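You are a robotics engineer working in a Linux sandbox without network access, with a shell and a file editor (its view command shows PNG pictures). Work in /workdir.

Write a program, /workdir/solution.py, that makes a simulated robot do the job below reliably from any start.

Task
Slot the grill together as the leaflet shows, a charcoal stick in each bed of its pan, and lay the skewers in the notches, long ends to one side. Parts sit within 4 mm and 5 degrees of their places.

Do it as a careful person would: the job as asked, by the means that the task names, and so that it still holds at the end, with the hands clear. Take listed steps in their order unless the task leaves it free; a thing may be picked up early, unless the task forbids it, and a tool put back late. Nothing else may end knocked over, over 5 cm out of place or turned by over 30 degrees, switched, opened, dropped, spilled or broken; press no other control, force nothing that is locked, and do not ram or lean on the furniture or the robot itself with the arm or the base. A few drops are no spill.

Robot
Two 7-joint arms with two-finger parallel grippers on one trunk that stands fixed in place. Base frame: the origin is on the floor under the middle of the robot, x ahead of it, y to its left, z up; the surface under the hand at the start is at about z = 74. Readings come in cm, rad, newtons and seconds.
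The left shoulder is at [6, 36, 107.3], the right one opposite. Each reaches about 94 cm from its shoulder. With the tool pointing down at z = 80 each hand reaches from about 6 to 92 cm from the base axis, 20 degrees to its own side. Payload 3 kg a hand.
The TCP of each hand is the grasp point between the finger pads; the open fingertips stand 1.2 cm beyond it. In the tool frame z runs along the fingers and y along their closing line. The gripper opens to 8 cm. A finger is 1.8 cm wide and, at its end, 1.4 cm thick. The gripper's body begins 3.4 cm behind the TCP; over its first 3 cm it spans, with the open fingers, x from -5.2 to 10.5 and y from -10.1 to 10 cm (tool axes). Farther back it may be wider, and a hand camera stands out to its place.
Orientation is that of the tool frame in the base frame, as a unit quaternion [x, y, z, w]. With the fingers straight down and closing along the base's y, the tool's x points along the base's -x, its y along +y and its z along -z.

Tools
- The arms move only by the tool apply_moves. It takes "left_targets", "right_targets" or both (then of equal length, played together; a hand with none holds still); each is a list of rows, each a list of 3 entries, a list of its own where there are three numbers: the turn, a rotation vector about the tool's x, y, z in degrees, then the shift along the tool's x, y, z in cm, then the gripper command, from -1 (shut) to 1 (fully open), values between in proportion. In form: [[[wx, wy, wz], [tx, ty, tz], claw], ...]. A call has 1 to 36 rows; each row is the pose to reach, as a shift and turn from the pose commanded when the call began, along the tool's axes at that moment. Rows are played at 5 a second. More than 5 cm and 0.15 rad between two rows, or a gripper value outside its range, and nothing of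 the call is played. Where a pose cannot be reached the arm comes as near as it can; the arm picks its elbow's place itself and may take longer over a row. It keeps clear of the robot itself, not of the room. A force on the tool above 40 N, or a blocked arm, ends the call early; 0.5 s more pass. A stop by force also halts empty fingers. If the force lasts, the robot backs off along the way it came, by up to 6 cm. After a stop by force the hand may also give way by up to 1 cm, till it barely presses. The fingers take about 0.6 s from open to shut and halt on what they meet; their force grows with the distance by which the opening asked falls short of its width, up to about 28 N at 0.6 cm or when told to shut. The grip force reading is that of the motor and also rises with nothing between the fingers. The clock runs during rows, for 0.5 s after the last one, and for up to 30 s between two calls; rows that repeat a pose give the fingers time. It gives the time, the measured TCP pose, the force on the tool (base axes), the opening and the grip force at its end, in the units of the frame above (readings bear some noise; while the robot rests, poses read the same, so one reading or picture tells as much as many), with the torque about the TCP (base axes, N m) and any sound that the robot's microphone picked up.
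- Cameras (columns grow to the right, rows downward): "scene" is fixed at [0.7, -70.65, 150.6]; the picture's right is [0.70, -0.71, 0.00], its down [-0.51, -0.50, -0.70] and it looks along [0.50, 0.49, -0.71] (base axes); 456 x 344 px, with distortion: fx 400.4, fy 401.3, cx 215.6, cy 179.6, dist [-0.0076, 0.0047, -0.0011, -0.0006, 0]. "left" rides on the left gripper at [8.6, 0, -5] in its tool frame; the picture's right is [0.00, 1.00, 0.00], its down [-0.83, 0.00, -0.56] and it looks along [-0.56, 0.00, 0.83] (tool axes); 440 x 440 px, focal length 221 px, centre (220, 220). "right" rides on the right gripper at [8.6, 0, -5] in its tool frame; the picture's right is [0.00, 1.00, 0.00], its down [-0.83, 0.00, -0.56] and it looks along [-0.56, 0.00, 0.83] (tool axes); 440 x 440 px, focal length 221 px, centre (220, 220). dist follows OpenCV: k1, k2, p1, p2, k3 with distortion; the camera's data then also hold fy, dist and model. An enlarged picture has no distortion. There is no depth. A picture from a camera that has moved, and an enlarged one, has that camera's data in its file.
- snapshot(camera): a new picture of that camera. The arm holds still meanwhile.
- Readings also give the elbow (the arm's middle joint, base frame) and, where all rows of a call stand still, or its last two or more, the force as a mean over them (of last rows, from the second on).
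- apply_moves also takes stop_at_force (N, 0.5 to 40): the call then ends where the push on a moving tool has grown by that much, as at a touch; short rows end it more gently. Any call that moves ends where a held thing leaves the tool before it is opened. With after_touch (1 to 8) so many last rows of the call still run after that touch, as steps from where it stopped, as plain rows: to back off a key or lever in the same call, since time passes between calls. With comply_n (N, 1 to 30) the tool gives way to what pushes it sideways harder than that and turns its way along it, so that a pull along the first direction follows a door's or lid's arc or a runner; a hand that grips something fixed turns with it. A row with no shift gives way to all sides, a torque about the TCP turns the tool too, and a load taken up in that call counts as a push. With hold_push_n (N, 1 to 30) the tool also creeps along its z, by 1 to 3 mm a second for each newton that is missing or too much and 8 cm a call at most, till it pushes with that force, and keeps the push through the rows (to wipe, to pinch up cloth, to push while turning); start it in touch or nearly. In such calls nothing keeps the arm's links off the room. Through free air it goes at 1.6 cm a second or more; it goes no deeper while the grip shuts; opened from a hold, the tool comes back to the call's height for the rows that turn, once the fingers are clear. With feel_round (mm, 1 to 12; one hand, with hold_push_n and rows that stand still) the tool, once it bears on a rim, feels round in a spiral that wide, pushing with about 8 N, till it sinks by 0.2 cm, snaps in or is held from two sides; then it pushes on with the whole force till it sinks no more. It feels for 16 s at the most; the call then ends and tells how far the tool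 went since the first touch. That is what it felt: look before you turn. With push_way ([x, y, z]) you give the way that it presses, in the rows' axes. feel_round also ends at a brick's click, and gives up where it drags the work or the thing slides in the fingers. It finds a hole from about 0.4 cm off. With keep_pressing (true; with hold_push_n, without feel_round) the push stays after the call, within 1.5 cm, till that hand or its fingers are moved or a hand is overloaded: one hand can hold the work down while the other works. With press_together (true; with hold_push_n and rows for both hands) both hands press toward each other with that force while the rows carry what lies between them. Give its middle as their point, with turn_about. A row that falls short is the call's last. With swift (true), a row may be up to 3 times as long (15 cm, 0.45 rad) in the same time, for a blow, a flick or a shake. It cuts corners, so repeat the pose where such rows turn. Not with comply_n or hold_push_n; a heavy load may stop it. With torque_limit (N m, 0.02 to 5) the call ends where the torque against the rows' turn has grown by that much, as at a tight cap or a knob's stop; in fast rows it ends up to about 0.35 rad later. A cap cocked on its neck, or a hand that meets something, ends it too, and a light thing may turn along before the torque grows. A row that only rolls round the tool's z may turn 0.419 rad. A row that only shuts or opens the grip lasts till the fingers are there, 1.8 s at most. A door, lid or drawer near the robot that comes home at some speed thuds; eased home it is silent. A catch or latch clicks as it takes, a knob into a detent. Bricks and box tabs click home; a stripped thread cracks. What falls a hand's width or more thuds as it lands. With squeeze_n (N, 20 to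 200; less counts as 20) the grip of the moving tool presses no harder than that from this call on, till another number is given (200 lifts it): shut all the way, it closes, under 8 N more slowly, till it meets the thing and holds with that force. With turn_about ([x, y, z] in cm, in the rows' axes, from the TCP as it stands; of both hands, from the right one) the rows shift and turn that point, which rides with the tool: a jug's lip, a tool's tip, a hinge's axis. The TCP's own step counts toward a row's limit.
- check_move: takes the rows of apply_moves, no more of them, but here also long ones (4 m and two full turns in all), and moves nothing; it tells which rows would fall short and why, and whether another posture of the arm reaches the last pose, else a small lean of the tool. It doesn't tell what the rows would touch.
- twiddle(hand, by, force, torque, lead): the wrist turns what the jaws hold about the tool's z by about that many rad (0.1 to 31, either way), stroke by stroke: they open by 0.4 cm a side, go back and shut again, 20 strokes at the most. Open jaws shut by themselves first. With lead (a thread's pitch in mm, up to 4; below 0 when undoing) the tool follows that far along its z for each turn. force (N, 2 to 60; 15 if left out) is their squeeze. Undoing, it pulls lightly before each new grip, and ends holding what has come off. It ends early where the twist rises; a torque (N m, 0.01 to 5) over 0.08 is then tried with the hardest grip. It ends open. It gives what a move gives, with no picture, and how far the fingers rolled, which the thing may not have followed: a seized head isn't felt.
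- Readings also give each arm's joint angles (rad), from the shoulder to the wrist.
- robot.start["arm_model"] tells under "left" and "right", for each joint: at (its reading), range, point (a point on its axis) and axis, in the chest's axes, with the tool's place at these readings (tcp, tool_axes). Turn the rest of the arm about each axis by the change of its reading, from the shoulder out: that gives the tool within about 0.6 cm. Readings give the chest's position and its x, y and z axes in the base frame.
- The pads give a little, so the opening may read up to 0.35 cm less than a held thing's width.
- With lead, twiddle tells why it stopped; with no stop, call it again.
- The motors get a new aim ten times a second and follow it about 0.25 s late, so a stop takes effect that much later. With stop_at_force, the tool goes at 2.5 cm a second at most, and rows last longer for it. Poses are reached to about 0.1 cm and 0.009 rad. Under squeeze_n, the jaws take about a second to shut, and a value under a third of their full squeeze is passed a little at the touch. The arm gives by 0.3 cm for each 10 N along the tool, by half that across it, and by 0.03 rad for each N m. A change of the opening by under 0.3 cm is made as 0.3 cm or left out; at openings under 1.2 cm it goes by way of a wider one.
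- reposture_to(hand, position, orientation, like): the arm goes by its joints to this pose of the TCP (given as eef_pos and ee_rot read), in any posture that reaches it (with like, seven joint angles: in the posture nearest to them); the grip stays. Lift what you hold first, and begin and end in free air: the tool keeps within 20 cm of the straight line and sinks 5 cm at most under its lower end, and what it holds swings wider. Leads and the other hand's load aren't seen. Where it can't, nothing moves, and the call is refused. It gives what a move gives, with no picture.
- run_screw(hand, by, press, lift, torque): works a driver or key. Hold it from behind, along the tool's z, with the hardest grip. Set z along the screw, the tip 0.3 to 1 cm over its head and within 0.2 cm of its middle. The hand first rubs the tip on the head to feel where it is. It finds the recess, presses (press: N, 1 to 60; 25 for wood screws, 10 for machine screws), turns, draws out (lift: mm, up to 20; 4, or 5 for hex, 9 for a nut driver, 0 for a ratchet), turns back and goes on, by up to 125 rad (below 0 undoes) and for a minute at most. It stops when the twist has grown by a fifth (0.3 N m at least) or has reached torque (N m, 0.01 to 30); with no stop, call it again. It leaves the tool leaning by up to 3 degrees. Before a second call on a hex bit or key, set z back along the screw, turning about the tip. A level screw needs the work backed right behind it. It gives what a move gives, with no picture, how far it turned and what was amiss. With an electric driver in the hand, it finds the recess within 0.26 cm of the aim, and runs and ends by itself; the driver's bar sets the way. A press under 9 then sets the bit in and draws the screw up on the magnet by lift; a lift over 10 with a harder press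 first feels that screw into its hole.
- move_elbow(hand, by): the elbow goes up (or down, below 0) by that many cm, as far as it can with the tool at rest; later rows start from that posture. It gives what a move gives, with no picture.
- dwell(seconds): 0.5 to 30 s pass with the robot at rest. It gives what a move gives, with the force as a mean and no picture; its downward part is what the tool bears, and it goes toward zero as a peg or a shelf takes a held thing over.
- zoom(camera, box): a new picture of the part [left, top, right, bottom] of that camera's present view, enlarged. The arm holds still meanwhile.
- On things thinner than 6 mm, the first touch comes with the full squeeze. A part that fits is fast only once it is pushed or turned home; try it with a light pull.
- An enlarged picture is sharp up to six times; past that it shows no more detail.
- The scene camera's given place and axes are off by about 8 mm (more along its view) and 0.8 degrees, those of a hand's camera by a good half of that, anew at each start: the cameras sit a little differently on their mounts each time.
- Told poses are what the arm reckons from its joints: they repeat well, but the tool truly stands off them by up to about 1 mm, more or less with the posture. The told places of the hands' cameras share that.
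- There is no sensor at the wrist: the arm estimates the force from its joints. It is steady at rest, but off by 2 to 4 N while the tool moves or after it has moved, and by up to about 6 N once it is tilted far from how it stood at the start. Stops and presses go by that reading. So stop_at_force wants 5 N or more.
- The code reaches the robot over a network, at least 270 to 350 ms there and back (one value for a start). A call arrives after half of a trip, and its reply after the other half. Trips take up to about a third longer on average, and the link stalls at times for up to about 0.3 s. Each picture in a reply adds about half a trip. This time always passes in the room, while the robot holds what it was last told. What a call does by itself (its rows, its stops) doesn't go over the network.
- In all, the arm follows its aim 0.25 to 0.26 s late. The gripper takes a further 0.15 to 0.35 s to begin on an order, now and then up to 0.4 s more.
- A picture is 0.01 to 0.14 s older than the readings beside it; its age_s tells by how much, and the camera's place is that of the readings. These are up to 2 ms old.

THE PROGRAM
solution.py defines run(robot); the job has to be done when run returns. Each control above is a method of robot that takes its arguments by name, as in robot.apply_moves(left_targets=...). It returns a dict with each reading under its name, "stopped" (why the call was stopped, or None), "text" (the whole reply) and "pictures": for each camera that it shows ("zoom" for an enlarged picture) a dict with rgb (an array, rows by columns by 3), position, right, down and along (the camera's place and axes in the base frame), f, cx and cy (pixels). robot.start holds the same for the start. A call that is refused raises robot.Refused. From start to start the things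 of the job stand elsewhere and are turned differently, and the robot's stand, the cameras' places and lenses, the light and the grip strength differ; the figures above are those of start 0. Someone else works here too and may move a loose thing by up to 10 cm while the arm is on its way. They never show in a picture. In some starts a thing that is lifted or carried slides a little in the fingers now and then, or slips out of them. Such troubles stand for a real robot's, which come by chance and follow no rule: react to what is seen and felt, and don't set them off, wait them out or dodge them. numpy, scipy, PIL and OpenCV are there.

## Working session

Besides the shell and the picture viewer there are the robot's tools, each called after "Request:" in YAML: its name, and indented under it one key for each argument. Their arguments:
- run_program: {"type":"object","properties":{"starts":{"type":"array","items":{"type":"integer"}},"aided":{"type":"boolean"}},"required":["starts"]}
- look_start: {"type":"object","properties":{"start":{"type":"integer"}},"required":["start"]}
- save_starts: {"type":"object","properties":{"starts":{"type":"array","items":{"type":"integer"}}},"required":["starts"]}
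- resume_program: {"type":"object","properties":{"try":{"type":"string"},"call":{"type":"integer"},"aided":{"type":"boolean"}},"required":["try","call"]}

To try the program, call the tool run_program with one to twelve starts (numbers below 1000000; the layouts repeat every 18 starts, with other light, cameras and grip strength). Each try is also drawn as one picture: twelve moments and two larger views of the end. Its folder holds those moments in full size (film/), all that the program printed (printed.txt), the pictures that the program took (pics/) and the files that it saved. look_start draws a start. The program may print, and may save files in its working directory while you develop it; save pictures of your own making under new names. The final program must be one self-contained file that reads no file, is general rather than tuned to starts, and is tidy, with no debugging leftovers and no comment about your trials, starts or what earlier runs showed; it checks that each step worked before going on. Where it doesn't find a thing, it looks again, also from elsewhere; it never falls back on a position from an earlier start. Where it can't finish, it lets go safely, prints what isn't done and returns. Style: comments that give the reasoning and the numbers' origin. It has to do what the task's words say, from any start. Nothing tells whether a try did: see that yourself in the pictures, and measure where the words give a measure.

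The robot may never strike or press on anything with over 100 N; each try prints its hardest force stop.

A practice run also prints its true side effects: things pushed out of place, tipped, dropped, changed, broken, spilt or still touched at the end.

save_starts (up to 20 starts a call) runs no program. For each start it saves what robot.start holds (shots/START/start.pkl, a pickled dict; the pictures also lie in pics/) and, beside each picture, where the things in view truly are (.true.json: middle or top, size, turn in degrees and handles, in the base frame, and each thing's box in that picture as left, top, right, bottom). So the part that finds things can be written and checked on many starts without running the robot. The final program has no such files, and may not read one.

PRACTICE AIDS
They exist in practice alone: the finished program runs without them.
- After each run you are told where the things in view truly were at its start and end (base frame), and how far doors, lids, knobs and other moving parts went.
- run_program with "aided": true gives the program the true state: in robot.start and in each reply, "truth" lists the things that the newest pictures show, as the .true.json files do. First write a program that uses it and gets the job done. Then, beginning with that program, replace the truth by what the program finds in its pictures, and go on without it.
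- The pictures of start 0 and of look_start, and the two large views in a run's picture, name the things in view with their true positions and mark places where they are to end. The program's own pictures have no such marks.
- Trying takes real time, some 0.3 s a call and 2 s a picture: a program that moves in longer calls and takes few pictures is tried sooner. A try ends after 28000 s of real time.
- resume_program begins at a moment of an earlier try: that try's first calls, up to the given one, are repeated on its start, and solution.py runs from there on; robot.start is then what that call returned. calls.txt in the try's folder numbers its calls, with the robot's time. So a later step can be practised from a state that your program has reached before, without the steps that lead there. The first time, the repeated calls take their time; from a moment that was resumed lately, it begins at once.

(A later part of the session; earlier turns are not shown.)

```bash
cd /workdir; cat src/e_arm.py src/f_plan.py
```

```text
# ---------------------------------------------------------------- the arms

# The left arm's links from its wrist's middle, with x toward the hand, level, and toward the
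# elbow. y runs inward along the wrist's hinge, to the side from which the forearm holds it.
WRIST_LINK = box((0, 9), 4.6, 4.6)
WRIST = box(5, (-4.8, 13), 5)
FOREARM = join([box((0, 24), (3, 13), 4.5, turn(y=-12)), box((22, 44), 6, (-11, 6), turn(y=-12))])


class Arm:
    """One arm with its gripper and its camera. pose is where its tool stands."""

    def __init__(self, robot, side):
        self.robot, self.side = robot, side
        self.outward = 1 if side == "left" else -1
        self.shoulder = np.array([6, 36 * self.outward, 107.3])
        self.mount, self.wood = CAMERA_MOUNT, None
        # What it holds, by which grip, and the tool's pose and the thing's parent as it was taken.
        self.held = self.grip = self.origin = None
        self.pose = self.read(robot.start)
        self.gap = 8

    def read(self, reply):
        """Notes the opening and the joint angles in a reply, and returns the tool's pose in it."""
        self.opening, self.angles = reply[f"{self.side}_opening"], reply[f"{self.side}_joint angles"]
        pose = shift(*reply[f"{self.side}_eef_pos"])
        pose[:3, :3] = Rotation.from_quat(reply[f"{self.side}_ee_rot"]).as_matrix()
        return pose

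    def joints(self, poses):
        """Wrist and elbow for these tool poses, the elbow being up.

        By the arm's model, the wrist lies 20.7 behind the TCP and 8.8 beside the tool's axis, and
        the upper arm and the forearm are 32.66 and 39.28 long.
        """
        axis, back = poses[..., :3, 2], self.shoulder - poses[..., :3, 3]
        wrist = poses[..., :3, 3] - 20.7 * axis + 8.8 * unit(back - axis * dot(back, axis)[..., None])
        span = norm(wrist - self.shoulder, axis=-1, keepdims=True)
        ahead = (wrist - self.shoulder) / span
        along = np.minimum((span ** 2 + 32.66 ** 2 - 39.28 ** 2) / (2 * span), 32.66)
        rise = np.sqrt(np.maximum(32.66 ** 2 - along ** 2, 0))
        return wrist, self.shoulder + along * ahead + rise * unit(UP - ahead * ahead[..., 2:])

    def polar(self, poses):
        """Poses as azimuth, radius and height from the shoulder, the tool's tilt about the radius
        and across it, and its twist. Straight lines in these keep the wrist in its range."""
        offset = poses[..., :3, 3] - self.shoulder
        local = spin(-heading(offset)) @ poses @ DOWN
        axis = local[..., :3, 2]
        tilt = unit(np.cross(UP, axis)) * np.degrees(np.arccos(np.clip(axis[..., 2:], -1, 1)))
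        twist = heading((steps_to_poses(np.concatenate([0 * tilt, -tilt], -1)) @ local)[..., :3, 0])
        # The last joint turns by 164 degrees either way from a twist of 45 degrees inward.
        middle = -45 * self.outward
        return np.stack([heading(offset), norm(offset[..., :2], axis=-1), offset[..., 2],
                         tilt[..., 0], tilt[..., 1], (twist - middle + 180) % 360 - 180 + middle], -1)

    def from_polar(self, polar):
        return (shift(*self.shoulder) @ spin(polar[..., 0])
                @ steps_to_poses(polar[..., [1, 1, 2, 3, 4, 4]] * [1, 0, 1, 1, 1, 0])
                @ spin(polar[..., 5]) @ DOWN)

    def between(self, start, end, shares):
        first, last = self.polar(np.array([start, end]))
        return self.from_polar(first + np.multiply.outer(shares, last - first))

    def strain(self, poses):
        """0 for poses in easy reach, rising toward the arm's limits, and infinite past them."""
        wrist, elbow = self.joints(poses)
        span, polar = norm(wrist - self.shoulder, axis=-1), self.polar(poses)
        bend = np.degrees(np.arccos(np.clip(dot(unit(wrist - elbow), poses[..., :3, 2]), -1, 1)))
        twist = abs(polar[..., 5] + 45 * self.outward) + abs(polar[..., 3])
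        # The joints' ranges let the wrist come 21.3 to 71.9 from the shoulder.
        # Far across the chest, the arm would get in the way of the other one.
        room = np.stack([(71.6 - span) / 1.5, (span - 22.5) / 3, (bend - 10) / 15, (156 - twist) / 15,
                         (72 + polar[..., 0] * self.outward) / 15])
        return np.where(room < 0, np.inf, np.maximum(1 - room, 0) ** 2).sum(0)

    def solid(self, poses, gap, loaded=True):
        """The arm at all of these poses, with what it holds."""
        poses = np.reshape(poses, (-1, 4, 4))
        wrist, elbow = self.joints(poses)
        load = self.held.local @ self.held.shape.solid if self.held and loaded else join([])
        hinge = np.cross(poses[:, :3, 2], wrist - elbow)
        mirror = np.diag([1, self.outward, 1, 1])
        to_hand = (poses @ shift(z=-20.7))[:, :3, 3] - wrist
        return join([swept(poses, join([hand_solid(gap), box(4.5, 4.5, (-26, -10)), load])),
                     swept(frames(wrist, to_hand, np.cross(poses[:, :3, 2], to_hand)), WRIST_LINK),
                     swept(frames(wrist, np.cross(hinge, UP), hinge), mirror @ WRIST),
                     swept(frames(wrist, elbow - wrist, hinge), mirror @ FOREARM)])

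    def play(self, poses, **options):
        rows = [[step[3:].tolist(), step[:3].tolist(), self.gap / 4 - 1]
                for step in (step_between(self.pose, pose) for pose in poses)]
        try:
            reply = self.robot.apply_moves(**{f"{self.side}_targets": rows}, **options)
        except self.robot.Refused as refusal:
            raise Trouble(f"the {self.side} arm refused a move ({refusal})") from refusal
        measured = self.read(reply)
        # The readings scatter by more than the arm misses its aim, so the aim is kept if it is near.
        self.pose = poses[-1] if close(poses[-1], measured, 0.15, 0.5) else measured
        return reply["stopped"]

    def move(self, goal, gently=False):
        """Goes to the goal, easing in and out. A gentle move ends at a touch; returns whether the
        tool got there, which any other move has to."""
        stride, swing = (0.6, 2) if gently else (4.5, 8)
        probe = self.between(self.pose, goal, np.linspace(0, 1, 21))
        steps = np.array([step_between(*pair) for pair in zip(probe, probe[1:])])
        effort = 20 * max(norm(steps[:, :3], axis=1).max() / stride,
                          norm(steps[:, 3:], axis=1).max() / swing)
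        calls = int(effort / 21) + 1
        # The eased profile peaks at 1.5 times its mean speed.
        shares = np.linspace(0, 1, int(1.5 * effort / calls) + 4)[1:]
        shares = shares ** 2 * (3 - 2 * shares)
        start = self.pose
        for call in range(calls):
            # The force reading is off by up to 4 N in motion; twice that is a real touch.
            stopped = self.play(self.between(start, goal, (call + shares) / calls),
                                **({"stop_at_force": 8} if gently else {}))
            if stopped:
                break
        if self.lost_hold():
            raise Trouble(f"the {self.held.shape.name} slipped out of the fingers")
        if gently:
            return close(self.pose, goal, 0.35, 2)
        if stopped or not close(self.pose, goal, 1, 4):
            raise Trouble(f"the {self.side} arm did not get where it was sent")
        return True

    def lost_hold(self):
        return self.held and self.opening < self.grip.width / 2

    def set_gap(self, gap, **options):
        self.gap = gap
        self.play([self.pose] * 2, **options)

    def reposture(self):
        """Takes the posture that is nearest to the one of the start, with the tool where it is."""
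        try:
            self.pose = self.read(self.robot.reposture_to(
                hand=self.side, position=self.pose[:3, 3].tolist(),
                orientation=Rotation.from_matrix(self.pose[:3, :3]).as_quat().tolist(),
                like=list(self.robot.start[f"{self.side}_joint angles"])))
        except self.robot.Refused as refusal:
            print(f"The {self.side} arm keeps its posture ({refusal}).")

    def picture(self, window=None):
        if window is None:
            return self.robot.snapshot(camera=self.side)["pictures"][self.side]
        return self.robot.zoom(camera=self.side, box=list(map(float, window)))["pictures"]["zoom"]

    def look(self, in_the_way=join([]), at=None):
        """A view through the hand's camera, enlarged round the points at, if any."""
        window = None
        if at is not None:
            local = carry(inv(self.pose @ self.mount), at)
            pixels = 220 + 221 * local[:, :2] / local[:, 2:]
            half = min(220, np.ptp(pixels, axis=0).max() / 2 + 15)
            middle = np.clip((pixels.min(0) + pixels.max(0)) / 2, half, 440 - half)
            window = np.r_[middle - half, middle + half]
        picture = self.picture(window)
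        camera = shift(*picture["position"])
        camera[:3, :3] = Rotation.from_matrix(
            np.transpose([picture["right"], picture["down"], picture["along"]])).as_matrix()
        self.pose = camera @ inv(CAMERA_MOUNT)
        fingers_and_palm = self.pose @ hand_solid(self.opening)[:7]
        return View(picture, self.pose @ self.mount, join([fingers_and_palm, in_the_way]), self.wood)

    def calibrate(self):
        """Finds the camera's true mount from pictures of the open and the shut fingers."""
        pictures = []
        for gap, windows in ((0, [(130, 260, 310, 440)]),
                             (8, [(0, 260, 180, 440), (260, 260, 440, 440)])):
            self.set_gap(gap)
            pictures += [(self.picture(window), self.opening) for window in windows]
        mount, support = true_mount(pictures)
        if support > 0.7:
            self.mount = mount

    def camera_at(self, x, y, z, yaw, pitch):
        """The tool pose that puts the camera there; y and yaw count toward this arm's side."""
        return (shift(x, y * self.outward, z) @ turn(z=yaw * self.outward) @ DOWN @ turn(y=pitch)
                @ shift(*-CAMERA_MOUNT[:3, 3]))


# ---------------------------------------------------------------- planning

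# pick and hold are the tool's pose in the thing's frame as the fingers come and once they are shut.
# gap is the opening on the way, width the opening on the thing, cost how awkward the grip is.
Grip = namedtuple("Grip", "pick hold gap width cost")
Plan = namedtuple("Plan", "cost arm thing grip target")


def release_gap(grip):
    """Just enough to let go: in the pan's outer beds the fingers have no more room."""
    return max(grip.width + 0.5, 1.5)


def release_pose(thing, target):
    """Where the tool lets go of what it holds: a skewer 2 mm up, so that it is never pressed."""
    return shift(z=0.2 if thing.shape is SKEWER else 0.03) @ target @ inv(thing.local)


def on_grill(tool):
    """Whether a tool that lets go in this pose does so on the grill, not on the table."""
    return tool[2, 3] > TABLE + 6


def grips(shape, spots, gap, width, back=0, pitches=(), rolls=(), skews=(), flipped=0):
    """Grips at spots, each (frame with y along the closing line, cost), with the TCP that far back.

    The hand may pitch about the closing line. It may also come rolled about a round thing or
    skewed to a light one, which then turns into line as the fingers shut.
    """
    found = []
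    for (spot, cost), flip, pitch, roll, skew in itertools.product(
            spots, (0, 1), *([0, *both(*angles)] for angles in (pitches, rolls, skews))):
        tool = turn(z=180 * flip) @ DOWN @ turn(y=pitch) @ shift(z=-back)
        if clearance(spot @ tool @ hand_solid(gap)[6:], shape.solid) > 0.15:
            found.append(Grip(spot @ turn(z=skew) @ turn(x=roll) @ tool, spot @ tool,
                              min(8, gap + abs(skew) * width / 60), width,
                              cost + flip * flipped + abs(pitch) / 8 + abs(roll) / 6 + abs(skew) / 5))
    return found


STALK_SPOTS = [(shift(6.3), 0), (shift(7.5), 0.7), (shift(9), 2.5), (shift(11), 5),
               (shift(-5.1) @ turn(z=180), 4)]
GRIPS = {
    # By a slotted block, across it.
    BASE: grips(BASE, [(shift(x, 0, 3.1) @ turn(z=90), 0) for x in SLOTS], 5.2, 3.6),
    # Plates by their faces, over their middle of mass and as deep as the palm allows.
    END_PLATE: grips(END_PLATE, [(shift(z=7), 0), (shift(z=7.3), 1)], 1.8, 0.28, pitches=(5, 10)),
    SIDE_PLATE: grips(SIDE_PLATE, [(shift(z=5.4), 0), (shift(z=6), 1)], 1.8, 0.28, pitches=(5, 10)),
    # By a long wall, with the fingertips just over the middle ridge.
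    PAN: grips(PAN, [(shift(0, y, z), cost) for y in both(3.85) for z, cost in ((2.5, 0), (2.7, 1))],
               2, 0.28, pitches=(5, 10)),
    # By its sides, in a bed with a narrow opening; or, only to lay it down elsewhere, by its ends.
    STICK: grips(STICK, [(shift(x), abs(x)) for x in (0, 1.1, -1.1, 2.2, -2.2)], 5.2, 3.3, 0.62,
                 pitches=(8, 16, 23, 28, 33, 40), skews=(12, 25, 35))
    + grips(STICK, [(shift(), 3)], 3.8, 3.3, 0.62, pitches=(8, 16))
    + grips(STICK, [(shift(y=y) @ turn(z=90), 2 + abs(y)) for y in (0, 0.8, -0.8)], 8, 6.5, 0.4,
            pitches=(10, 20, 30, 40)),
    # By the stalk, since the meat would keep a dent; best with the meat under the camera.
    # The more the hand is rolled, the shallower and narrower it has to grip to stay off the table.
    SKEWER: [grip for gap, back, rolls, extra in
             ((2.6, 0.4, (8,), 0), (1.7, 0.7, (8, 16), 1.5), (1.6, 0.82, (20,), 3))
             for grip in grips(SKEWER, [(spot, cost + extra) for spot, cost in STALK_SPOTS], gap, 0.7,
                               back, pitches=(8, 16, 25), rolls=rolls, skews=(15,), flipped=3)],
}
# From 8 cm short of a grip, the thing is in the middle of the hand camera's picture.
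STAND_OFF = shift(z=-8)
# The room that a moving arm keeps; the survey's errors are a few mm.
MARGIN = 2
# Rather than follow a plan that costs over EASY, the thing is laid down and taken anew.
EASY, HARD = 7, 30
PAN_PLACE = shift(z=6.5)


def leaflet_steps(long_ends, pan=PAN_PLACE):
    """The parts in the leaflet's order, each with its places in the frame of the grill's base.

    The slots' floor is 1.6 high. The end plates' cut-outs are 7 above that and take the pan's tabs
    (2.1 above its bottom); their slits are 7.5 above it and meet those of the side plates (2.5).
    """
    return [(END_PLATE, [shift(x, 0, 1.6) @ turn(z=90) for x in SLOTS]),
            (PAN, [PAN_PLACE]),
            (STICK, [pan @ shift(x, 0, 1.9) @ turn(z=90) for x in BEDS]),
            (SIDE_PLATE, [shift(0, y, 6.6) for y in SLITS]),
            (SKEWER, [shift(x, 0, 13.64) @ turn(z=90 * long_ends) for x in NOTCHES])]


def either_way(shape, pose):
    """The poses in which the shape fills the same place."""
    return pose @ spin([0] if shape is SKEWER else [0, 180])


def targets(shape, stand, places):
    """The poses that fill these places of a grill whose base has the pose stand."""
    return join(either_way(shape, stand @ place) for place in places)


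class Planner:
    """Chooses grips, free spots, viewpoints and paths that are in reach and touch nothing."""

    def __init__(self, world, arms):
        self.world, self.arms = world, arms

    def crowding(self, arm, pose, gap, thing, support, reserved):
        """The cost of the hand's way to a grip or a release: it may come close to the table and
        to what supports the thing, and should keep away from all else."""
        solid = arm.solid(pose @ np.array([shift(z=-back) for back in (0, 2, 4, 6, 8)]), gap, False)
        # The fingertips are rounded, so the corners of their boxes may overlap things a little.
        near = [other.solid for other in support if other is not thing]
        play = clearance(solid, join([TABLE_SOLID, *near]))
        if play < -0.08:
            return np.inf
        room = clearance(solid, join([self.world.solid(thing, *support), reserved]))
        return 4 * max(1.2 - room, 0) ** 2 + 20 * max(0.05 - play, 0) if room > 0.25 else np.inf

    def taking(self, arm, thing, grip, reserved=join([])):
        on_board = self.world.all(TRAY) if self.world.floor(thing.pose[None, :3, 3]) > TABLE else []
        support = self.world.group(thing.parent) if thing.parent else on_board
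        # A thing that the fingers turn into line needs the room to swing.
        turned = thing.pose @ grip.pick @ inv(grip.hold)
        if abs(turned[:3, 0] @ thing.pose[:3, 1]) > 0.1 and clearance(
                turned @ thing.shape.solid, self.world.solid(thing, *on_board)) < 0.5:
            return np.inf
        return self.crowding(arm, thing.pose @ grip.pick, grip.gap, thing, support, reserved)

    def reaching(self, arm, drops):
        return arm.strain(drops) + arm.strain(shift(z=7) @ drops)

    def leaving(self, arm, thing, grip, drop):
        support = self.world.group(self.world.base) if on_grill(drop) else []
        # A place is not free while a like part lies amiss in it.
        like = join(other.solid for other in support if other.shape is thing.shape and other is not thing)
        if clearance(drop @ inv(grip.hold) @ thing.shape.solid, like) < 0:
            return np.inf
        return self.crowding(arm, drop, release_gap(grip), thing, support, join([]))

    def options(self, things):
        """(cost, arm, thing, grip) for the grips on these things, the cheapest first. A grip that
        has failed on a thing costs more each time."""
        options = []
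        for thing, arm in itertools.product(things, self.arms):
            if arm.held is thing:
                options.append((arm.grip.cost, arm, thing, arm.grip._replace(hold=inv(thing.local))))
            elif not isinstance(thing.parent, Arm):
                choice = GRIPS[thing.shape]
                picks = thing.pose @ stack(grip.pick for grip in choice)
                strains = arm.strain(picks) + arm.strain(picks @ STAND_OFF)
                options += [(grip.cost + strain + 1.5 * thing.failed.count(id(grip)), arm, thing, grip)
                            for grip, strain in zip(choice, strains)]
        return sorted(options, key=lambda option: option[0])

    def plan(self, things, goals, costs=0, limit=HARD, reserved=join([])):
        """The cheapest way, under limit, to bring one of these like things to one of the goals
        (with their own costs) in one grip; or None."""
        best = None
        for cost, arm, thing, grip in self.options(things) if len(goals) else []:
            if cost + np.min(costs) >= limit:
                break
            drops = goals @ grip.hold
            # Other things being equal, the way is short and the wrist turns little.
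            way = arm.polar(drops) - arm.polar(thing.pose @ grip.pick)
            totals = cost + costs + self.reaching(arm, drops) + abs(way) @ [2, 2, 0, 0, 0, 1] / 1000
            if totals.min() < limit and arm.held is not thing:
                totals += self.taking(arm, thing, grip, reserved)
            for k in np.argsort(totals)[:20]:
                if totals[k] < limit:
                    total = totals[k] + self.leaving(arm, thing, grip, drops[k])
                    if total < limit:
                        best, limit = Plan(total, arm, thing, grip, goals[k]), total
        return best

    def easiest(self, thing, limit, reserved=join([])):
        """The cost of the easiest grip on a thing, or limit if that is less."""
        for cost, arm, _, grip in self.options([thing]):
            if cost < limit:
                limit = min(limit, cost + self.taking(arm, thing, grip, reserved))
        return limit

    def walled_in(self, thing, reserved):
        """Whether a thing will be much harder to take once the reserved room is built up."""
        limit = max(self.easiest(thing, HARD) + 2, 4)
        return limit < HARD and self.easiest(thing, limit, reserved) == limit

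    def free_spots(self, thing, reserved):
        """Poses in which a thing could lie on the table, each with a cost for want of room."""
        others = join([self.world.solid(thing), reserved])
        spots, costs = [], []
        for place in lattice(np.arange(30, 85, 3), np.arange(-51, 52, 3), TABLE + thing.shape.rest):
            inside = self.world.inside_table(place)
            if inside > 1 and clearance(box(1, 1, 1, shift(*place)), others) > 2:
                for spot in shift(*place) @ spin(np.arange(0, 360, 30)):
                    room = clearance(spot @ thing.shape.solid, others)
                    if room > 2:
                        spots.append(spot)
                        costs.append(5 - room + max(5 - inside, 0) / 4)
        return stack(spots), np.array(costs)

    def detour(self, thing, goals, reserved):
        """A plan that lays a thing on a free spot from which it can be brought to a target."""
        spots, costs = self.free_spots(thing, reserved)
        # Only spots count from which an arm that gets to the target can take the thing plainly.
        choice = sorted(GRIPS[thing.shape], key=lambda grip: grip.cost)
        drops = swept(goals, stack(grip.hold for grip in choice if grip.cost < 3))
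        costs = costs + norm(spots[:, :3, 3] - thing.pose[:3, 3], axis=1) / 30 + np.min(
            [arm.strain(spots @ choice[0].hold) + self.reaching(arm, drops).min() for arm in self.arms], 0)
        for _ in range(12):
            chosen = np.argsort(costs)[:400]
            plan = self.plan([thing], spots[chosen], costs[chosen])
            if not plan:
                break
            laid = Thing(thing.shape, plan.target)
            if (self.plan([laid], goals, limit=EASY, reserved=reserved)
                    and not self.walled_in(laid, reserved)):
                return plan
            costs[norm(spots[:, :3, 3] - plan.target[:3, 3], axis=1) < 5] += 1.5
        return None

    def serves(self, arm, shape, place):
        """Whether the arm easily gets such a part to that place. Plates cannot be laid down for
        the other hand to take, so it has to reach one of them, too."""
        easy = [grip for grip in GRIPS[shape] if grip.cost < 1.1]
        strains = self.reaching(arm, swept(either_way(shape, place), stack(grip.hold for grip in easy)))
        if shape in PLATES:
            plates = stack(plate.pose for plate in self.world.all(shape))
            strains += arm.strain(swept(plates, stack(grip.pick for grip in easy))).min(initial=np.inf)
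        return strains.min() < 1

    def workable(self, base_pose):
        return all(any(self.serves(arm, shape, base_pose @ place) for arm in self.arms)
                   for shape, places in leaflet_steps(self.long_ends(base_pose)) for place in places)

    def long_ends(self, base_pose):
        """The side of the base (along its y) that faces the arm nearest to the skewers."""
        skewers = np.mean([skewer.pose[:3, 3] for skewer in self.world.all(SKEWER)] or [UP], 0)
        arm = min(self.arms, key=lambda arm: norm(arm.shoulder - skewers))
        return 1 if (arm.shoulder - base_pose[:3, 3]) @ base_pose[:3, 1] > 0 else -1

    def better_stands(self, base):
        """Poses close to the base's own in which all of the grill is in reach, with their costs."""
        others = self.world.solid(base)
        changes = lattice(np.arange(-15, 16, 1.5), np.arange(-15, 16, 1.5), np.arange(-90, 91, 10))
        # Its ends go 0.25 cm for each degree.
        costs = norm(changes * [1, 1, 0.25], axis=1) / 3
        found = []
        for k in np.argsort(costs):
            pose = shift(*changes[k, :2]) @ base.pose @ turn(z=changes[k, 2])
            room = clearance(pose @ BASE.solid, others)
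            ends = carry(pose, lattice(both(13), both(6), 0))
            if room > 1 and min(map(self.world.inside_table, ends)) > 0 and self.workable(pose):
                found.append((pose, costs[k] + max(3 - room, 0)))
                if len(found) == 20:
                    break
        return stack(pose for pose, _ in found), np.array([cost for _, cost in found])

    def obstacles(self, arm):
        other, = (each for each in self.arms if each is not arm)
        return join([TABLE_SOLID, self.world.solid(), other.solid(other.pose, other.gap)])

    def clear_of_all(self, arm, pose):
        """The pose raised till the arm and its load are free by the margin."""
        obstacles = self.obstacles(arm)
        return next((raised for raised in (shift(z=rise) @ pose for rise in np.arange(2, 12, 0.5))
                     if clearance(arm.solid(raised, arm.gap), obstacles) >= MARGIN), shift(z=12) @ pose)

    def within_reach(self, arm, pose, height):
        """The pose at that height, drawn in or pushed out as far as the arm's reach asks."""
        polar = arm.polar(pose)
        polar[2] = height - arm.shoulder[2]
        poses = arm.from_polar(polar + np.outer([0, *both(*range(1, 16))], np.eye(6)[1]))
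        return poses[np.isfinite(arm.strain(poses)).argmax()]

    def path(self, arm, goal, lowest):
        """Waypoints up, across at the lowest clear height from lowest on, and down to the goal;
        none if there is no clear way."""
        obstacles = self.obstacles(arm)
        room = min(MARGIN, clearance(arm.solid([arm.pose, goal], arm.gap), obstacles)) - 0.3
        for height in np.arange(max(lowest, min(arm.pose[2, 3], goal[2, 3])), 124, 2.5):
            tops = [self.within_reach(arm, end, max(height, end[2, 3])) for end in (arm.pose, goal)]
            points = [arm.pose, *tops, goal]
            legs = [arm.between(*pair, np.linspace(0, 1, count))
                    for pair, count in zip(zip(points, points[1:]), (8, 40, 8))]
            if all(clearance(arm.solid(leg, arm.gap), obstacles) >= room for leg in legs):
                return [end for start, end in zip(points, points[1:-1])
                        if not close(start, end, 0.3, 1) and not close(end, goal, 0.3, 1)] + [goal]
        return []

    def viewpoint(self, arm, thing, pose):
        """A pose from which the arm's camera has a free, slanting view of a part's long side."""
        obstacles, middle = self.obstacles(arm), (pose @ shift(z=6))[:3, 3]
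        other, = (each for each in self.arms if each is not arm)
        points = carry(pose, thing.shape.edges[::8, :3])
        angles = lattice(np.arange(0, 360, 10), (28, 36, 45), (26, 32, 38, 44))
        # The camera looks 34 degrees off the fingers; the part is to be 4 below the picture's middle.
        poses = np.array([shift(*middle) @ turn(z=azimuth) @ turn(y=elevation) @ shift(-distance)
                          @ turn(y=-elevation) @ DOWN @ turn(y=elevation - 52)
                          @ shift(*-CAMERA_MOUNT[:3, 3]) for azimuth, elevation, distance in angles])
        eyes = (poses @ arm.mount)[:, :3, 3]
        facing = abs(unit(eyes - middle) @ pose[:3, 1])
        costs = arm.strain(poses) + 4 * (1 - facing) + angles[:, 2] / 30
        best, limit = None, 8
        for k in np.argsort(costs):
            if costs[k] >= limit:
                break
            solid = arm.solid(poses[k], arm.gap)
            if (clearance(solid, obstacles) > 3
                    and clearance(solid, other.solid([other.pose, shift(z=-8) @ other.pose], 8)) > 4):
                cost = costs[k] + 5 * hidden(points, eyes[k], obstacles).mean()
                if cost < limit and self.path(arm, poses[k], 0):
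                    best, limit = poses[k], cost
        if best is None:
            raise Trouble(f"no place to see the {thing.shape.name} from")
        return best
```

```bash
cd /workdir; cat src/a_geom.py src/c_view.py; cat dev/wrap.py; cat dev/build.sh
```

```text
"""Builds the skewer grill of the leaflet: end plates, pan, charcoal, side plates, skewers.

Lengths are in cm and poses are 4x4 matrices in the base frame. The parts' sizes were measured
in calibrated close-ups of the hand cameras; the robot's figures come from its description.
"""
import itertools
from collections import namedtuple

import cv2
import numpy as np
from numpy.linalg import inv, norm
from scipy.ndimage import gaussian_filter1d, grey_dilation
from scipy.spatial.transform import Rotation

TABLE = 74.0
UP = np.array([0.0, 0.0, 1.0])
# The tool with its fingers straight down; its camera then looks ahead along x.
DOWN = np.diag([-1.0, 1, -1, 1])


class Trouble(Exception):
    """A step did not work out."""


# ---------------------------------------------------------------- geometry

def shift(x=0.0, y=0.0, z=0.0):
    pose = np.eye(4)
    pose[:3, 3] = x, y, z
    return pose


def turn(x=0.0, y=0.0, z=0.0):
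    """The pose of a rotation vector given in degrees."""
    pose = np.eye(4)
    pose[:3, :3] = Rotation.from_rotvec([x, y, z], degrees=True).as_matrix()
    return pose


def steps_to_poses(steps):
    """Poses of steps (x, y, z, then a rotation vector in degrees), one or many."""
    steps = np.asarray(steps, float)
    poses = np.zeros(steps.shape[:-1] + (4, 4))
    poses[..., :3, :3] = Rotation.from_rotvec(steps[..., 3:], degrees=True).as_matrix()
    poses[..., :3, 3] = steps[..., :3]
    poses[..., 3, 3] = 1
    return poses


def spin(degrees):
    """Turns about z, one or many."""
    return steps_to_poses(np.multiply.outer(degrees, np.eye(6)[5]))


def step_between(start, end):
    """The step, in the axes of start, that leads to end."""
    change = inv(start) @ end
    return np.r_[change[:3, 3], Rotation.from_matrix(change[:3, :3]).as_rotvec(degrees=True)]


def close(first, second, distance, angle):
    step = step_between(first, second)
    return norm(step[:3]) <= distance and norm(step[3:]) <= angle


def carry(pose, points):
    """Points of a frame (or of many frames), as the outer frame has them."""
    return points @ np.swapaxes(pose[..., :3, :3], -1, -2) + pose[..., None, :3, 3]


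def unit(vectors):
    return vectors / np.maximum(norm(vectors, axis=-1, keepdims=True), 1e-9)


def dot(first, second):
    return (first * second).sum(-1)


def heading(vectors):
    return np.degrees(np.arctan2(vectors[..., 1], vectors[..., 0]))


def lattice(xs, ys, zs):
    return np.array(list(itertools.product(*map(np.atleast_1d, (xs, ys, zs)))), float)


CUBE = lattice((-1, 1), (-1, 1), (-1, 1))


def box(x, y, z, pose=np.eye(4)):
    """A one-box solid. Each span is (low, high), or a half size about zero.

    A solid is an array of boxes, each the matrix that maps the cube of +-1 onto it, so that
    pose @ solid moves it.
    """
    spans = np.array([span if np.ndim(span) else (-span, span) for span in (x, y, z)], float)
    return (pose @ shift(*spans.mean(1)) @ np.diag([*np.ptp(spans, axis=1) / 2, 1]))[None]


def frames(origins, along, across):
    """Poses with their x along and their y across, which are square to each other."""
    x, y = unit(along), unit(across)
    poses = np.tile(np.eye(4), (len(origins), 1, 1))
    poses[:, :3] = np.stack([x, y, np.cross(x, y), origins], -1)
    return poses


def join(solids):
    return np.concatenate([np.zeros((0, 4, 4)), *solids])


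def stack(poses):
    return np.reshape(list(poses), (-1, 4, 4))


def swept(poses, solid):
    """The solid at all of these poses."""
    return join(poses[:, None] @ solid)


def clearance(first, second):
    """The gap between two solids by separating axes: never more than the true one."""
    apart = first[:, None, :3, 3] - second[None, :, :3, 3]
    radius = [norm(solid[:, :3, :3], axis=(1, 2)) for solid in (first, second)]
    i, j = np.nonzero(norm(apart, axis=2) < radius[0][:, None] + radius[1] + 5)
    if not len(i):
        return 5.0
    a, b = first[i, :3, :3].swapaxes(1, 2), second[j, :3, :3].swapaxes(1, 2)
    sides = np.concatenate([a, b], 1)
    axes = unit(np.concatenate([sides, np.cross(a[:, :, None], b[:, None]).reshape(-1, 9, 3)], 1))
    gaps = abs(axes @ apart[i, j, :, None])[..., 0] - abs(axes @ sides.swapaxes(1, 2)).sum(2)
    return min(5.0, np.where(norm(axes, axis=2) > 0.5, gaps, -np.inf).max(1).min())


def hidden(points, eye, solid):
    """Which points have a box of the solid between them and the eye."""
    if not len(points):
        return np.zeros(0, bool)
    # Only boxes near the cone from the eye round the points can hide any.
    middle, offsets = points.mean(0), solid[:, :3, 3] - eye
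    ahead = np.clip(offsets @ (middle - eye) / np.sum((middle - eye) ** 2), 0, 1)[:, None]
    beside = norm(offsets - ahead * (middle - eye), axis=1) - norm(solid[:, :3, :3], axis=(1, 2))
    solid = solid[beside < ahead[:, 0] * norm(points - middle, axis=1).max() + 2]
    into = inv(solid)
    start = carry(into, points)
    way = carry(into, eye[None]) - start
    way[abs(way) < 1e-9] = 1e-9
    # The boxes are shrunk by 0.6 mm, so that they do not hide their own edges.
    size = np.maximum(1 - 0.06 / norm(solid[:, :3, :3], axis=1), 0.2)[:, None]
    low, high = (-size - start) / way, (size - start) / way
    enter, leave = np.minimum(low, high).max(2), np.maximum(low, high).min(2)
    return (np.maximum(enter, 0) < np.minimum(leave, 1)).any(0)


def edge(start, end, faces=(UP, UP), crease=True, spacing=0.3):
    """Samples of an edge: point, direction, the normals of its two faces, and whether it shows
    when both of these face the camera (on black things only the outline does)."""
    start, end = np.array(start, float), np.array(end, float)
    count = max(1, round(norm(end - start) / spacing))
    points = start + ((np.arange(count) + 0.5) / count)[:, None] * (end - start)
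    rest = np.r_[unit(end - start), faces[0], faces[1], crease]
    return np.hstack([points, np.tile(rest, (count, 1))])


def carry_edges(pose, edges):
    moved = edges.copy()
    moved[:, :12] = (edges[:, :12].reshape(-1, 4, 3) @ pose[:3, :3].T).reshape(-1, 12)
    moved[:, :3] += pose[:3, 3]
    return moved


def prism(outline, low, high, pose, crease=False, spacing=0.3):
    """The edges of an anticlockwise outline in the xy plane of pose, drawn out along its z."""
    corners = np.c_[outline, np.zeros(len(outline))]
    following = np.roll(corners, -1, 0)
    normals = unit(np.cross(following - corners, UP))
    edges = []
    for k, (a, b) in enumerate(zip(corners, following)):
        edges += [edge(a + z * UP, b + z * UP, (normals[k], side * UP), crease, spacing)
                  for z, side in ((low, -1), (high, 1))]
        if np.cross(normals[k - 1], normals[k])[2] > 0:
            edges.append(edge(a + low * UP, a + high * UP, normals[[k - 1, k]], crease, spacing))
    return carry_edges(pose, np.vstack(edges))


# ---------------------------------------------------------------- pictures

# Colours as ranges of lightness, red over green, and green over blue. All three are logarithms
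# relative to the table's wood in the same camera, which cancels exposure and colour cast.
COLOURS = {
    "wood": ((-0.6, 0.4), (-0.08, 0.07), (-0.14, 0.13)),
    "black": ((-9, -0.66), (-0.3, 0.04), (-0.5, -0.08)),
    "grey": ((-0.7, 0.8), (-0.24, -0.05), (-0.4, -0.16)),
    "white": ((-0.2, 0.8), (-0.24, -0.05), (-0.45, -0.16)),
    "brown": ((-9, -0.1), (0.06, 9), (-0.3, 9)),
    "meat": ((-0.6, 9), (0.03, 9), (-0.4, -0.08)),
    "stalk": ((-0.45, 9), (-0.32, -0.1), (-0.13, 9)),
    "green": ((-9, 0.1), (-9, -0.19), (-0.28, 9)),
}
COLOUR_SOFTNESS = 0.2, 0.04, 0.06


def tints(logs):
    return np.stack([logs.mean(-1), logs[..., 0] - logs[..., 1], logs[..., 1] - logs[..., 2]], -1)


def wood_colour(views):
    """The commonest warm colour of the table in front of the robot, as logarithms."""
    spots = lattice(np.arange(45, 85), np.arange(-45, 50), TABLE)
    logs = np.log(np.vstack([view.sample(view.rgb, spots)[0][view.frames(view.project(spots))]
                             for view in views]) + 4)
    warmth = logs[:, 0] - logs[:, 2]
    colour = np.median(logs[warmth > np.median(warmth)], 0)
    for _ in range(8):
        weights = np.exp(-0.5 * np.square(tints(logs - colour) / COLOUR_SOFTNESS).sum(1))
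        colour = weights @ logs / weights.sum()
    return colour


class View:
    """A picture with the pose of its camera (x right, y down, z along the view)."""

    def __init__(self, picture, camera, hand=join([]), wood=None):
        self.rgb = np.asarray(picture["rgb"], np.float32)
        self.focal = picture["f"]
        self.centre = np.array([picture["cx"], picture["cy"]]) - 0.5
        self.size = np.array(self.rgb.shape[1::-1])
        self.camera = camera
        self.hand = hand
        self.wood = wood
        self.maps = {}
        # The root evens out the grain and brings up edges in dark places.
        self.tones = np.sqrt(self.rgb * 255)

    @property
    def eye(self):
        return self.camera[:3, 3]

    def project(self, points):
        local = (points - self.eye) @ self.camera[:3, :3]
        return local[..., :2] / np.maximum(local[..., 2:], 0.5) * self.focal + self.centre

    def frames(self, pixels, margin=0):
        return ((pixels >= margin) & (pixels <= self.size - 1 - margin)).all(-1)

    def at_height(self, pixels, height):
        rays = np.c_[(pixels - self.centre) / self.focal, np.ones(len(pixels))]
        rays = rays @ self.camera[:3, :3].T
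        return self.eye + rays * (height - self.eye[2]) / np.minimum(rays[:, 2:], -0.01)

    def sample(self, image, points):
        """The image's values where the points appear, and which of them are in the picture."""
        pixels = self.project(points)
        columns, rows = np.moveaxis(np.clip(pixels + 0.5, 0, self.size - 1).astype(int), -1, 0)
        return image[rows, columns], self.frames(pixels)

    def colour_map(self, colour):
        """How well each pixel has that colour, from 0 to 1."""
        if colour not in self.maps:
            tint = tints(np.log(cv2.GaussianBlur(self.rgb, (0, 0), 0.6) + 4) - self.wood)
            low, high = np.transpose(COLOURS[colour])
            inside = np.minimum(tint - low, high - tint) / COLOUR_SOFTNESS + 0.5
            self.maps[colour] = np.clip(inside, 0, 1).prod(2).astype(np.float32)
        return self.maps[colour]

    def uncovered(self, solid):
        """The pixels that show neither the solid nor the camera's own hand."""
        mask = np.ones(self.rgb.shape[:2], np.uint8)
        boxes = carry(join([solid, self.hand]), CUBE)
        for corners in boxes[((boxes - self.eye) @ self.camera[:3, 2]).max(1) > 0.5]:
            outline = cv2.convexHull(np.rint(self.project(corners)).astype(np.int32))
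            cv2.fillConvexPoly(mask, outline, 0)
        return cv2.erode(mask, None)

    def visible_edges(self, pose, edges, solid, most=500):
        """Those edge samples of a thing at pose that this view shows past the solid."""
        placed = carry_edges(pose, edges)
        sight = unit(self.eye - placed[:, :3])
        facing = (placed[:, 6:12].reshape(-1, 2, 3) * sight[:, None]).sum(2) > 0
        shown = np.where(placed[:, 12] > 0, facing.any(1), facing.sum(1) == 1)
        shown &= abs((sight * placed[:, 3:6]).sum(1)) < 0.97
        shown &= self.frames(self.project(placed[:, :3]), 5)
        shown[shown] = ~hidden(placed[shown, :3], self.eye, join([solid, self.hand]))
        chosen = np.flatnonzero(shown)
        return edges[chosen[np.linspace(0, len(chosen) - 1, min(most, len(chosen))).astype(int)]]

    def contrast_across(self, pose, edges, reach):
        """For each edge sample: the contrast at half-pixel offsets across its picture, out to
        reach, and how many pixels it moves that way for each unit of a step of the pose."""
        def pixels_at(step):
            return self.project(carry(pose @ steps_to_poses(step), edges[:, :3]))

        pixels = pixels_at(np.zeros(6))
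        along = unit(self.project(carry(pose, edges[:, :3] + 0.01 * edges[:, 3:6])) - pixels)
        across = along[:, ::-1] * [-1, 1]
        rates = ((pixels_at(0.01 * np.eye(6)) - pixels) * across).sum(2).T / 0.01
        offsets = np.arange(-2 * reach - 6, 2 * reach + 7) / 2
        line = pixels[:, None] + offsets[:, None] * across[:, None]
        tones = sum(cv2.remap(self.tones, (line + k * along[:, None]).astype(np.float32), None,
                              cv2.INTER_LINEAR, borderMode=cv2.BORDER_REPLICATE)
                    for k in (-2, -1, 0, 1, 2)) / 5
        slope = gaussian_filter1d(tones, 1.6, axis=1, order=1)[:, 6:-6]
        return 2 * norm(slope, axis=2), rates


def best_step(contrast, rates, spread, prior, rng):
    """The step that puts most edge samples on contrast, by a search from blurred to sharp."""
    merit = np.log(contrast / (contrast + 6) + 1e-3)
    middle, rows = contrast.shape[1] // 2, np.arange(len(rates))
    steps = np.vstack([np.zeros(6), rng.normal(size=(3000, 6)) * spread])
    for blur in (6, 4, 2.5, 1.5, 1, 0.6):
        # Peaks are widened, not averaged: an average would favour cluttered places.
        bell = -np.square(np.arange(-int(5 * blur), int(5 * blur) + 1) / 2 / blur) / 2
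        widened = np.exp(grey_dilation(merit, structure=bell[None]))
        columns = np.clip(np.rint(2 * steps @ rates.T).astype(int) + middle, 0, 2 * middle)
        score = widened[rows, columns].mean(1) - 0.001 * prior(steps)
        best = steps[np.argsort(-score)[:100]]
        scatter = inv(rates.T @ rates / len(rates) / (0.35 * blur) ** 2 + np.diag(4 / spread ** 2))
        jitter = rng.normal(size=(1400, 6)) @ np.linalg.cholesky(scatter).T
        steps = np.vstack([best, np.repeat(best, 14, 0) + jitter])
    return best[0]


def nearest_peaks(contrast):
    """The offset in pixels of each row's likeliest peak, and whether it has one."""
    middle = contrast.shape[1] // 2
    before, here, after = contrast[:, :-2], contrast[:, 1:-1], contrast[:, 2:]
    offsets = np.arange(1 - middle, middle) / 2
    merit = ((here >= before) & (here > after)) * np.sqrt(here) * np.exp(-offsets ** 2 / 6)
    at = np.arange(len(contrast)), merit.argmax(1)
    bend = np.minimum(before[at] - 2 * here[at] + after[at], -1e-6)
    # A contrast of 3 is about twice what the grain of a plain surface gives.
    found = (merit[at] > 0) & (here[at] > 3)
    return (offsets[at[1]] + 0.25 * (before[at] - after[at]) / bend) * found, found


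def fit_edges(pose, spread, sights):
    """Fits a model to pictures. spread is the doubt about pose, as a step in its own axes;
    sights(pose) gives the views with the edge samples that each shows.

    Returns the pose and the share of the samples that lie on an edge of the picture.
    """
    first, spread, rng = pose, np.maximum(spread, 1e-3), np.random.default_rng(0)

    def measure(reach):
        parts = [view.contrast_across(pose, edges, reach) for view, edges in seen if len(edges)]
        return [np.vstack(column) for column in zip(*parts)]

    for scale in (1, 0.4, 0, 0, 0):
        seen = sights(pose)
        if sum(len(edges) for _, edges in seen) < 12:
            return first, 0.0
        gone = step_between(first, pose)
        contrast, rates = measure(4)
        if scale:
            reach = np.clip(3 * scale * np.percentile(norm(rates * spread, axis=1), 90), 6, 80)
            step = best_step(*measure(int(reach)), scale * spread,
                             lambda steps: (((gone + steps) / spread) ** 2).sum(1), rng)
        else:
            offsets, found = nearest_peaks(contrast)
            step = np.zeros(6)
            for _ in range(6):
                # Cauchy weights; neighbouring samples share their errors, hence the 0.2.
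                weights = 0.2 * found / (0.5 + (offsets - rates @ step) ** 2)
                normal = rates.T @ (rates * weights[:, None]) + np.diag(spread ** -2.0)
                step = np.linalg.solve(normal, rates.T @ (weights * offsets) - gone / spread ** 2)
        pose = pose @ steps_to_poses(step)
    return pose, np.mean(found & (abs(offsets - rates @ step) < 1))


def colour_share(colour, points, views, masks, doubt=1e-6):
    """How well points have a colour, as the mean of the views that show them, and how many do.
    With doubt, a point counts for less the fewer views show it."""
    total = count = 0
    for view, mask in zip(views, masks):
        value, framed = view.sample(np.where(mask, view.colour_map(colour), -1), points)
        shown = framed & (value >= 0)
        total, count = total + value * shown, count + shown
    return total / (count + doubt), count


def likeness(shape, poses, views, masks):
    """How well the pictures have the shape's colours at each of these poses; 1 at the most."""
    score = sum(weight * colour_share(colour, carry(poses, points), views, masks, 0.2)[0].mean(-1)
                for colour, weight, points in shape.patches)
    return score / sum(max(weight, 0) for _, weight, _ in shape.patches)


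def likeliest_pose(shape, rests, views, masks, allowed, rng):
    """Searches for a shape that lies as one of the rests, shifted and turned on the table.

    Guesses put a point of its first patch on a pixel of that colour; the best ones are bred.
    """
    colour, _, points = shape.patches[0]
    guesses = []
    for rest, (view, mask) in itertools.product(rests, zip(views, masks)):
        pixels = np.argwhere(view.colour_map(colour) * mask > 0.5)[:, ::-1]
        if len(pixels):
            count = 60000 // (len(rests) * len(views))
            poses = spin(rng.uniform(0, 360, count)) @ rest
            anchors = carry(poses, rng.choice(points, (count, 1)))[:, 0]
            spots = view.at_height(rng.choice(pixels, count), anchors[:, 2:])
            poses[:, :3, 3] += spots - anchors
            agreed = colour_share(colour, spots, views, masks)[0] > 0.4
            guesses.append(poses[agreed & allowed(poses[:, :3, 3])])
    poses = rng.permutation(join(guesses))[:12000]
    if not len(poses):
        return None
    degrees_per_cm = 57 / norm(shape.corners, axis=1).max()
    for scatter in (1.2, 0.8, 0.5, 0.3, 0.15, 0):
        best = poses[np.argsort(-likeness(shape, poses, views, masks))[:150]]
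        steps = rng.normal(size=(1500, 6)) * scatter * np.array([1, 1, 0, 0, 0, degrees_per_cm])
        poses = np.repeat(best, 10, 0)
        poses[:, :3, :3] = steps_to_poses(steps)[:, :3, :3] @ poses[:, :3, :3]
        poses[:, :3, 3] += steps[:, :3]
        poses = join([best, poses[allowed(poses[:, :3, 3])]])
    return best[0]


# The hand camera as the robot's description gives it, in the tool frame.
CAMERA_MOUNT = shift(8.6, 0, -5) @ turn(y=-34.2) @ turn(z=90)
# Edges of a finger that this camera sees (x, y outward from the pad's face, z), and the palm's.
FINGER_EDGES = [
    ((1.09, 0.06, -0.574), (1.113, 0.672, -0.591)), ((1.036, 0.807, -0.45), (1.033, 0.811, 0.8)),
    ((0.776, 0.108, 1.122), (0.891, 0.718, 1.047)), ((1.024, 1.295, -0.45), (1.012, 1.295, 0.749)),
    ((-0.628, 0.076, -0.567), (-0.618, 0.578, -0.585)),
    ((1.047, 1.466, -0.661), (1.172, 2.246, -2.024)),
    ((-0.709, 0.717, -0.669), (-0.781, 1.186, -1.476)),
    ((1.186, 2.35, -2.254), (1.166, 2.357, -3.003))]
PALM_EDGE = (1.645, -5, -3.377), (1.645, 5, -3.377)


def true_mount(pictures):
    """Where a hand camera sits in the tool frame, from (picture, opening) pairs of the fingers."""
    seen = []
    for picture, opening in pictures:
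        lines = [(np.array(line) + [0, opening / 2, 0]) * [1, side, 1]
                 for line in FINGER_EDGES for side in (1, -1)]
        edges = np.vstack([edge(*line, spacing=norm(line[1] - line[0]) / 8) for line in lines]
                          + [edge(*PALM_EDGE, spacing=0.25)])
        seen.append((View(picture, np.eye(4)), carry_edges(inv(CAMERA_MOUNT), edges)))

    def sights(pose):
        return [(view, edges[view.frames(view.project(carry(pose, edges[:, :3])), 5)])
                for view, edges in seen]

    # The description has the mounts off by a good half of 8 mm and 0.8 degrees, most along the view.
    error, support = max((fit_edges(shift(z=depth), [0.35, 0.35, 0.45, 0.3, 0.3, 0.3], sights)
                          for depth in (-0.8, 0, 0.8)), key=lambda fit: fit[1])
    return CAMERA_MOUNT @ inv(error), support


# ================================================================ development wrapper
import pickle, time, traceback
np.set_printoptions(precision=2, suppress=True, linewidth=200)
_LOG = []
_STATE = {"t": 0, "n": 0, "truth": None, "file": None}
def _log(*a):
    line = " ".join(str(x) for x in a)
    _LOG.append(line)
    if _STATE["file"]: print("#%d t%.0f" % (_STATE["n"], _STATE["t"]), line, file=_STATE["file"], flush=True)
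def _p(pose): return "%s y%.1f" % (pose[:3, 3], heading(pose[:3, 0]))
_NAMES = {"base": "grill base", "end plate": "grill end plate", "side plate": "notched side plate", "pan": "charcoal pan", "charcoal stick": "charcoal stick", "skewer": "pork skewer"}
_MID = {"base": (0, 0, 2), "end plate": (0, 0, 5), "side plate": (0, 0, 3.8), "pan": (0, 0, 1.2), "charcoal stick": (0, 0, 0), "skewer": (3.15, 0, 0)}
def _err(name, pose):
    T = _STATE["truth"]
    if not T or name not in _NAMES: return ""
    mid = carry(pose, np.array([_MID[name]], float))[0]
    c = [np.array(t.get("middle", t.get("centre", t.get("position", [0, 0, 0]))), float) for t in T if t.get("name") == _NAMES[name]]
    return "err %s" % (mid - min(c, key=lambda x: norm(x - mid))) if c else ""
class _Rec:
    def __init__(s, robot):
        s.r, s.calls, s.start, s.Refused = robot, [], robot.start, robot.Refused
    def __getattr__(s, name):
        def call(**kw):
            r = getattr(s.r, name)(**kw)
            s.calls.append((name, kw, {k: v for k, v in r.items() if k != "pictures" and (k != "truth" or name != "apply_moves")}))
            _STATE["n"] += 1; _STATE["t"] = r.get("time", _STATE["t"])
            if r.get("truth") and r.get("pictures"): _STATE["truth"] = r["truth"]
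            if "left_eef_pos" in r: _STATE["last"] = r
            extra = [l for l in r["text"].split("\n") if not l.startswith(("left_", "right_", "chest", "time", "left joints", "right joints", "truth"))]
            if name == "apply_moves" and (r["stopped"] or extra): _log("   REPLY", r["stopped"], [e[:200] for e in extra if e != r["stopped"]])
            return r
        return call
def _wrap(cls, name, after):
    f = getattr(cls, name)
    def g(s, *a, **k):
        t = time.process_time(); r = f(s, *a, **k); after(s, r, time.process_time() - t, *a, **k); return r
    setattr(cls, name, g)
def _after_play(s, r, dt, poses, **k):
    L = _STATE["last"]; m = s.read(L); d = step_between(poses[-1], m)
    _log("  play", s.side[0], len(poses), _p(poses[-1]), "off %.2f %.1f" % (norm(d[:3]), norm(d[3:])), "op", s.opening, "F", L[s.side + "_contact_force"],
         "elb", (np.array(L[s.side + "_elbow"]) - s.joints(m)[1]).round(0), "gentle" if "stop_at_force" in k else "")
_wrap(Arm, "play", _after_play)
_wrap(World, "fit", lambda s, r, dt, shape, pose, spread, views, others: _log(" fit", shape.name, len(views), _p(r[0]), "step", step_between(pose, r[0]), "sup %.2f" % r[1], _err(shape.name, r[0])))
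_FITS, _VIEWS = [], {}
def _keep(s, r, dt, shape, pose, spread, views, others):
    for v in views:
        if not hasattr(v, "kept"): v.kept = dict(rgb=v.rgb.astype(np.uint8), f=v.focal, centre=v.centre, hand=v.hand, wood=v.wood)
    _FITS.append(dict(n=_STATE["n"], name=shape.name, guess=pose, spread=spread, views=[dict(v.kept, camera=v.camera.copy()) for v in views], others=others, pose=r[0], support=r[1], truth=_STATE["truth"],
        things=[(t.shape.name, t.pose) for t in s.things]))
_wrap(World, "fit", _keep)
_wrap(World, "search", lambda s, r, dt, shape, *a: _log("search", shape.name, "none" if r is None else _p(r), "%.1fs" % dt))
_wrap(Arm, "reposture", lambda s, r, dt: _log("REPOSTURE", s.side, s.angles, _p(s.pose)))
_wrap(Arm, "calibrate", lambda s, r, dt: _log("mount", s.side, step_between(CAMERA_MOUNT, s.mount)))
_wrap(Job, "next_plan", lambda s, r, dt: _log("PLAN", r and "%s %s cost %.1f from %s to %s grip %s" % (r.arm.side, r.thing.shape.name, r.cost, _p(r.thing.pose), _p(r.target), step_between(DOWN, r.grip.pick)), "%.1fs" % dt))
def _tinit(s, *a):
    Exception.__init__(s, *a); _log("TROUBLE", *a); print("#%d" % _STATE["n"], end=" ")
Trouble.__init__ = _tinit
_run = run
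def run(robot):
    _STATE["file"] = open("log.txt", "w"); rec = _Rec(robot); t = time.process_time()
    try:
        _run(rec)
    except Exception:
        _log(traceback.format_exc()); print(traceback.format_exc()[-600:])
    finally:
        pickle.dump((robot.start, rec.calls), open("rec.pkl", "wb")); pickle.dump(_FITS, open("fits.pkl", "wb"))
        print("calls", len(rec.calls), "time %.0f cpu %.0f" % (_STATE["t"], time.process_time() - t))
#!/bin/sh
# build.sh [dev]
cd /workdir; cat src/[a-z]_*.py > solution.py
[ "$1" = dev ] && cat dev/wrap.py >> solution.py
python -m py_compile solution.py && wc -l solution.py
```

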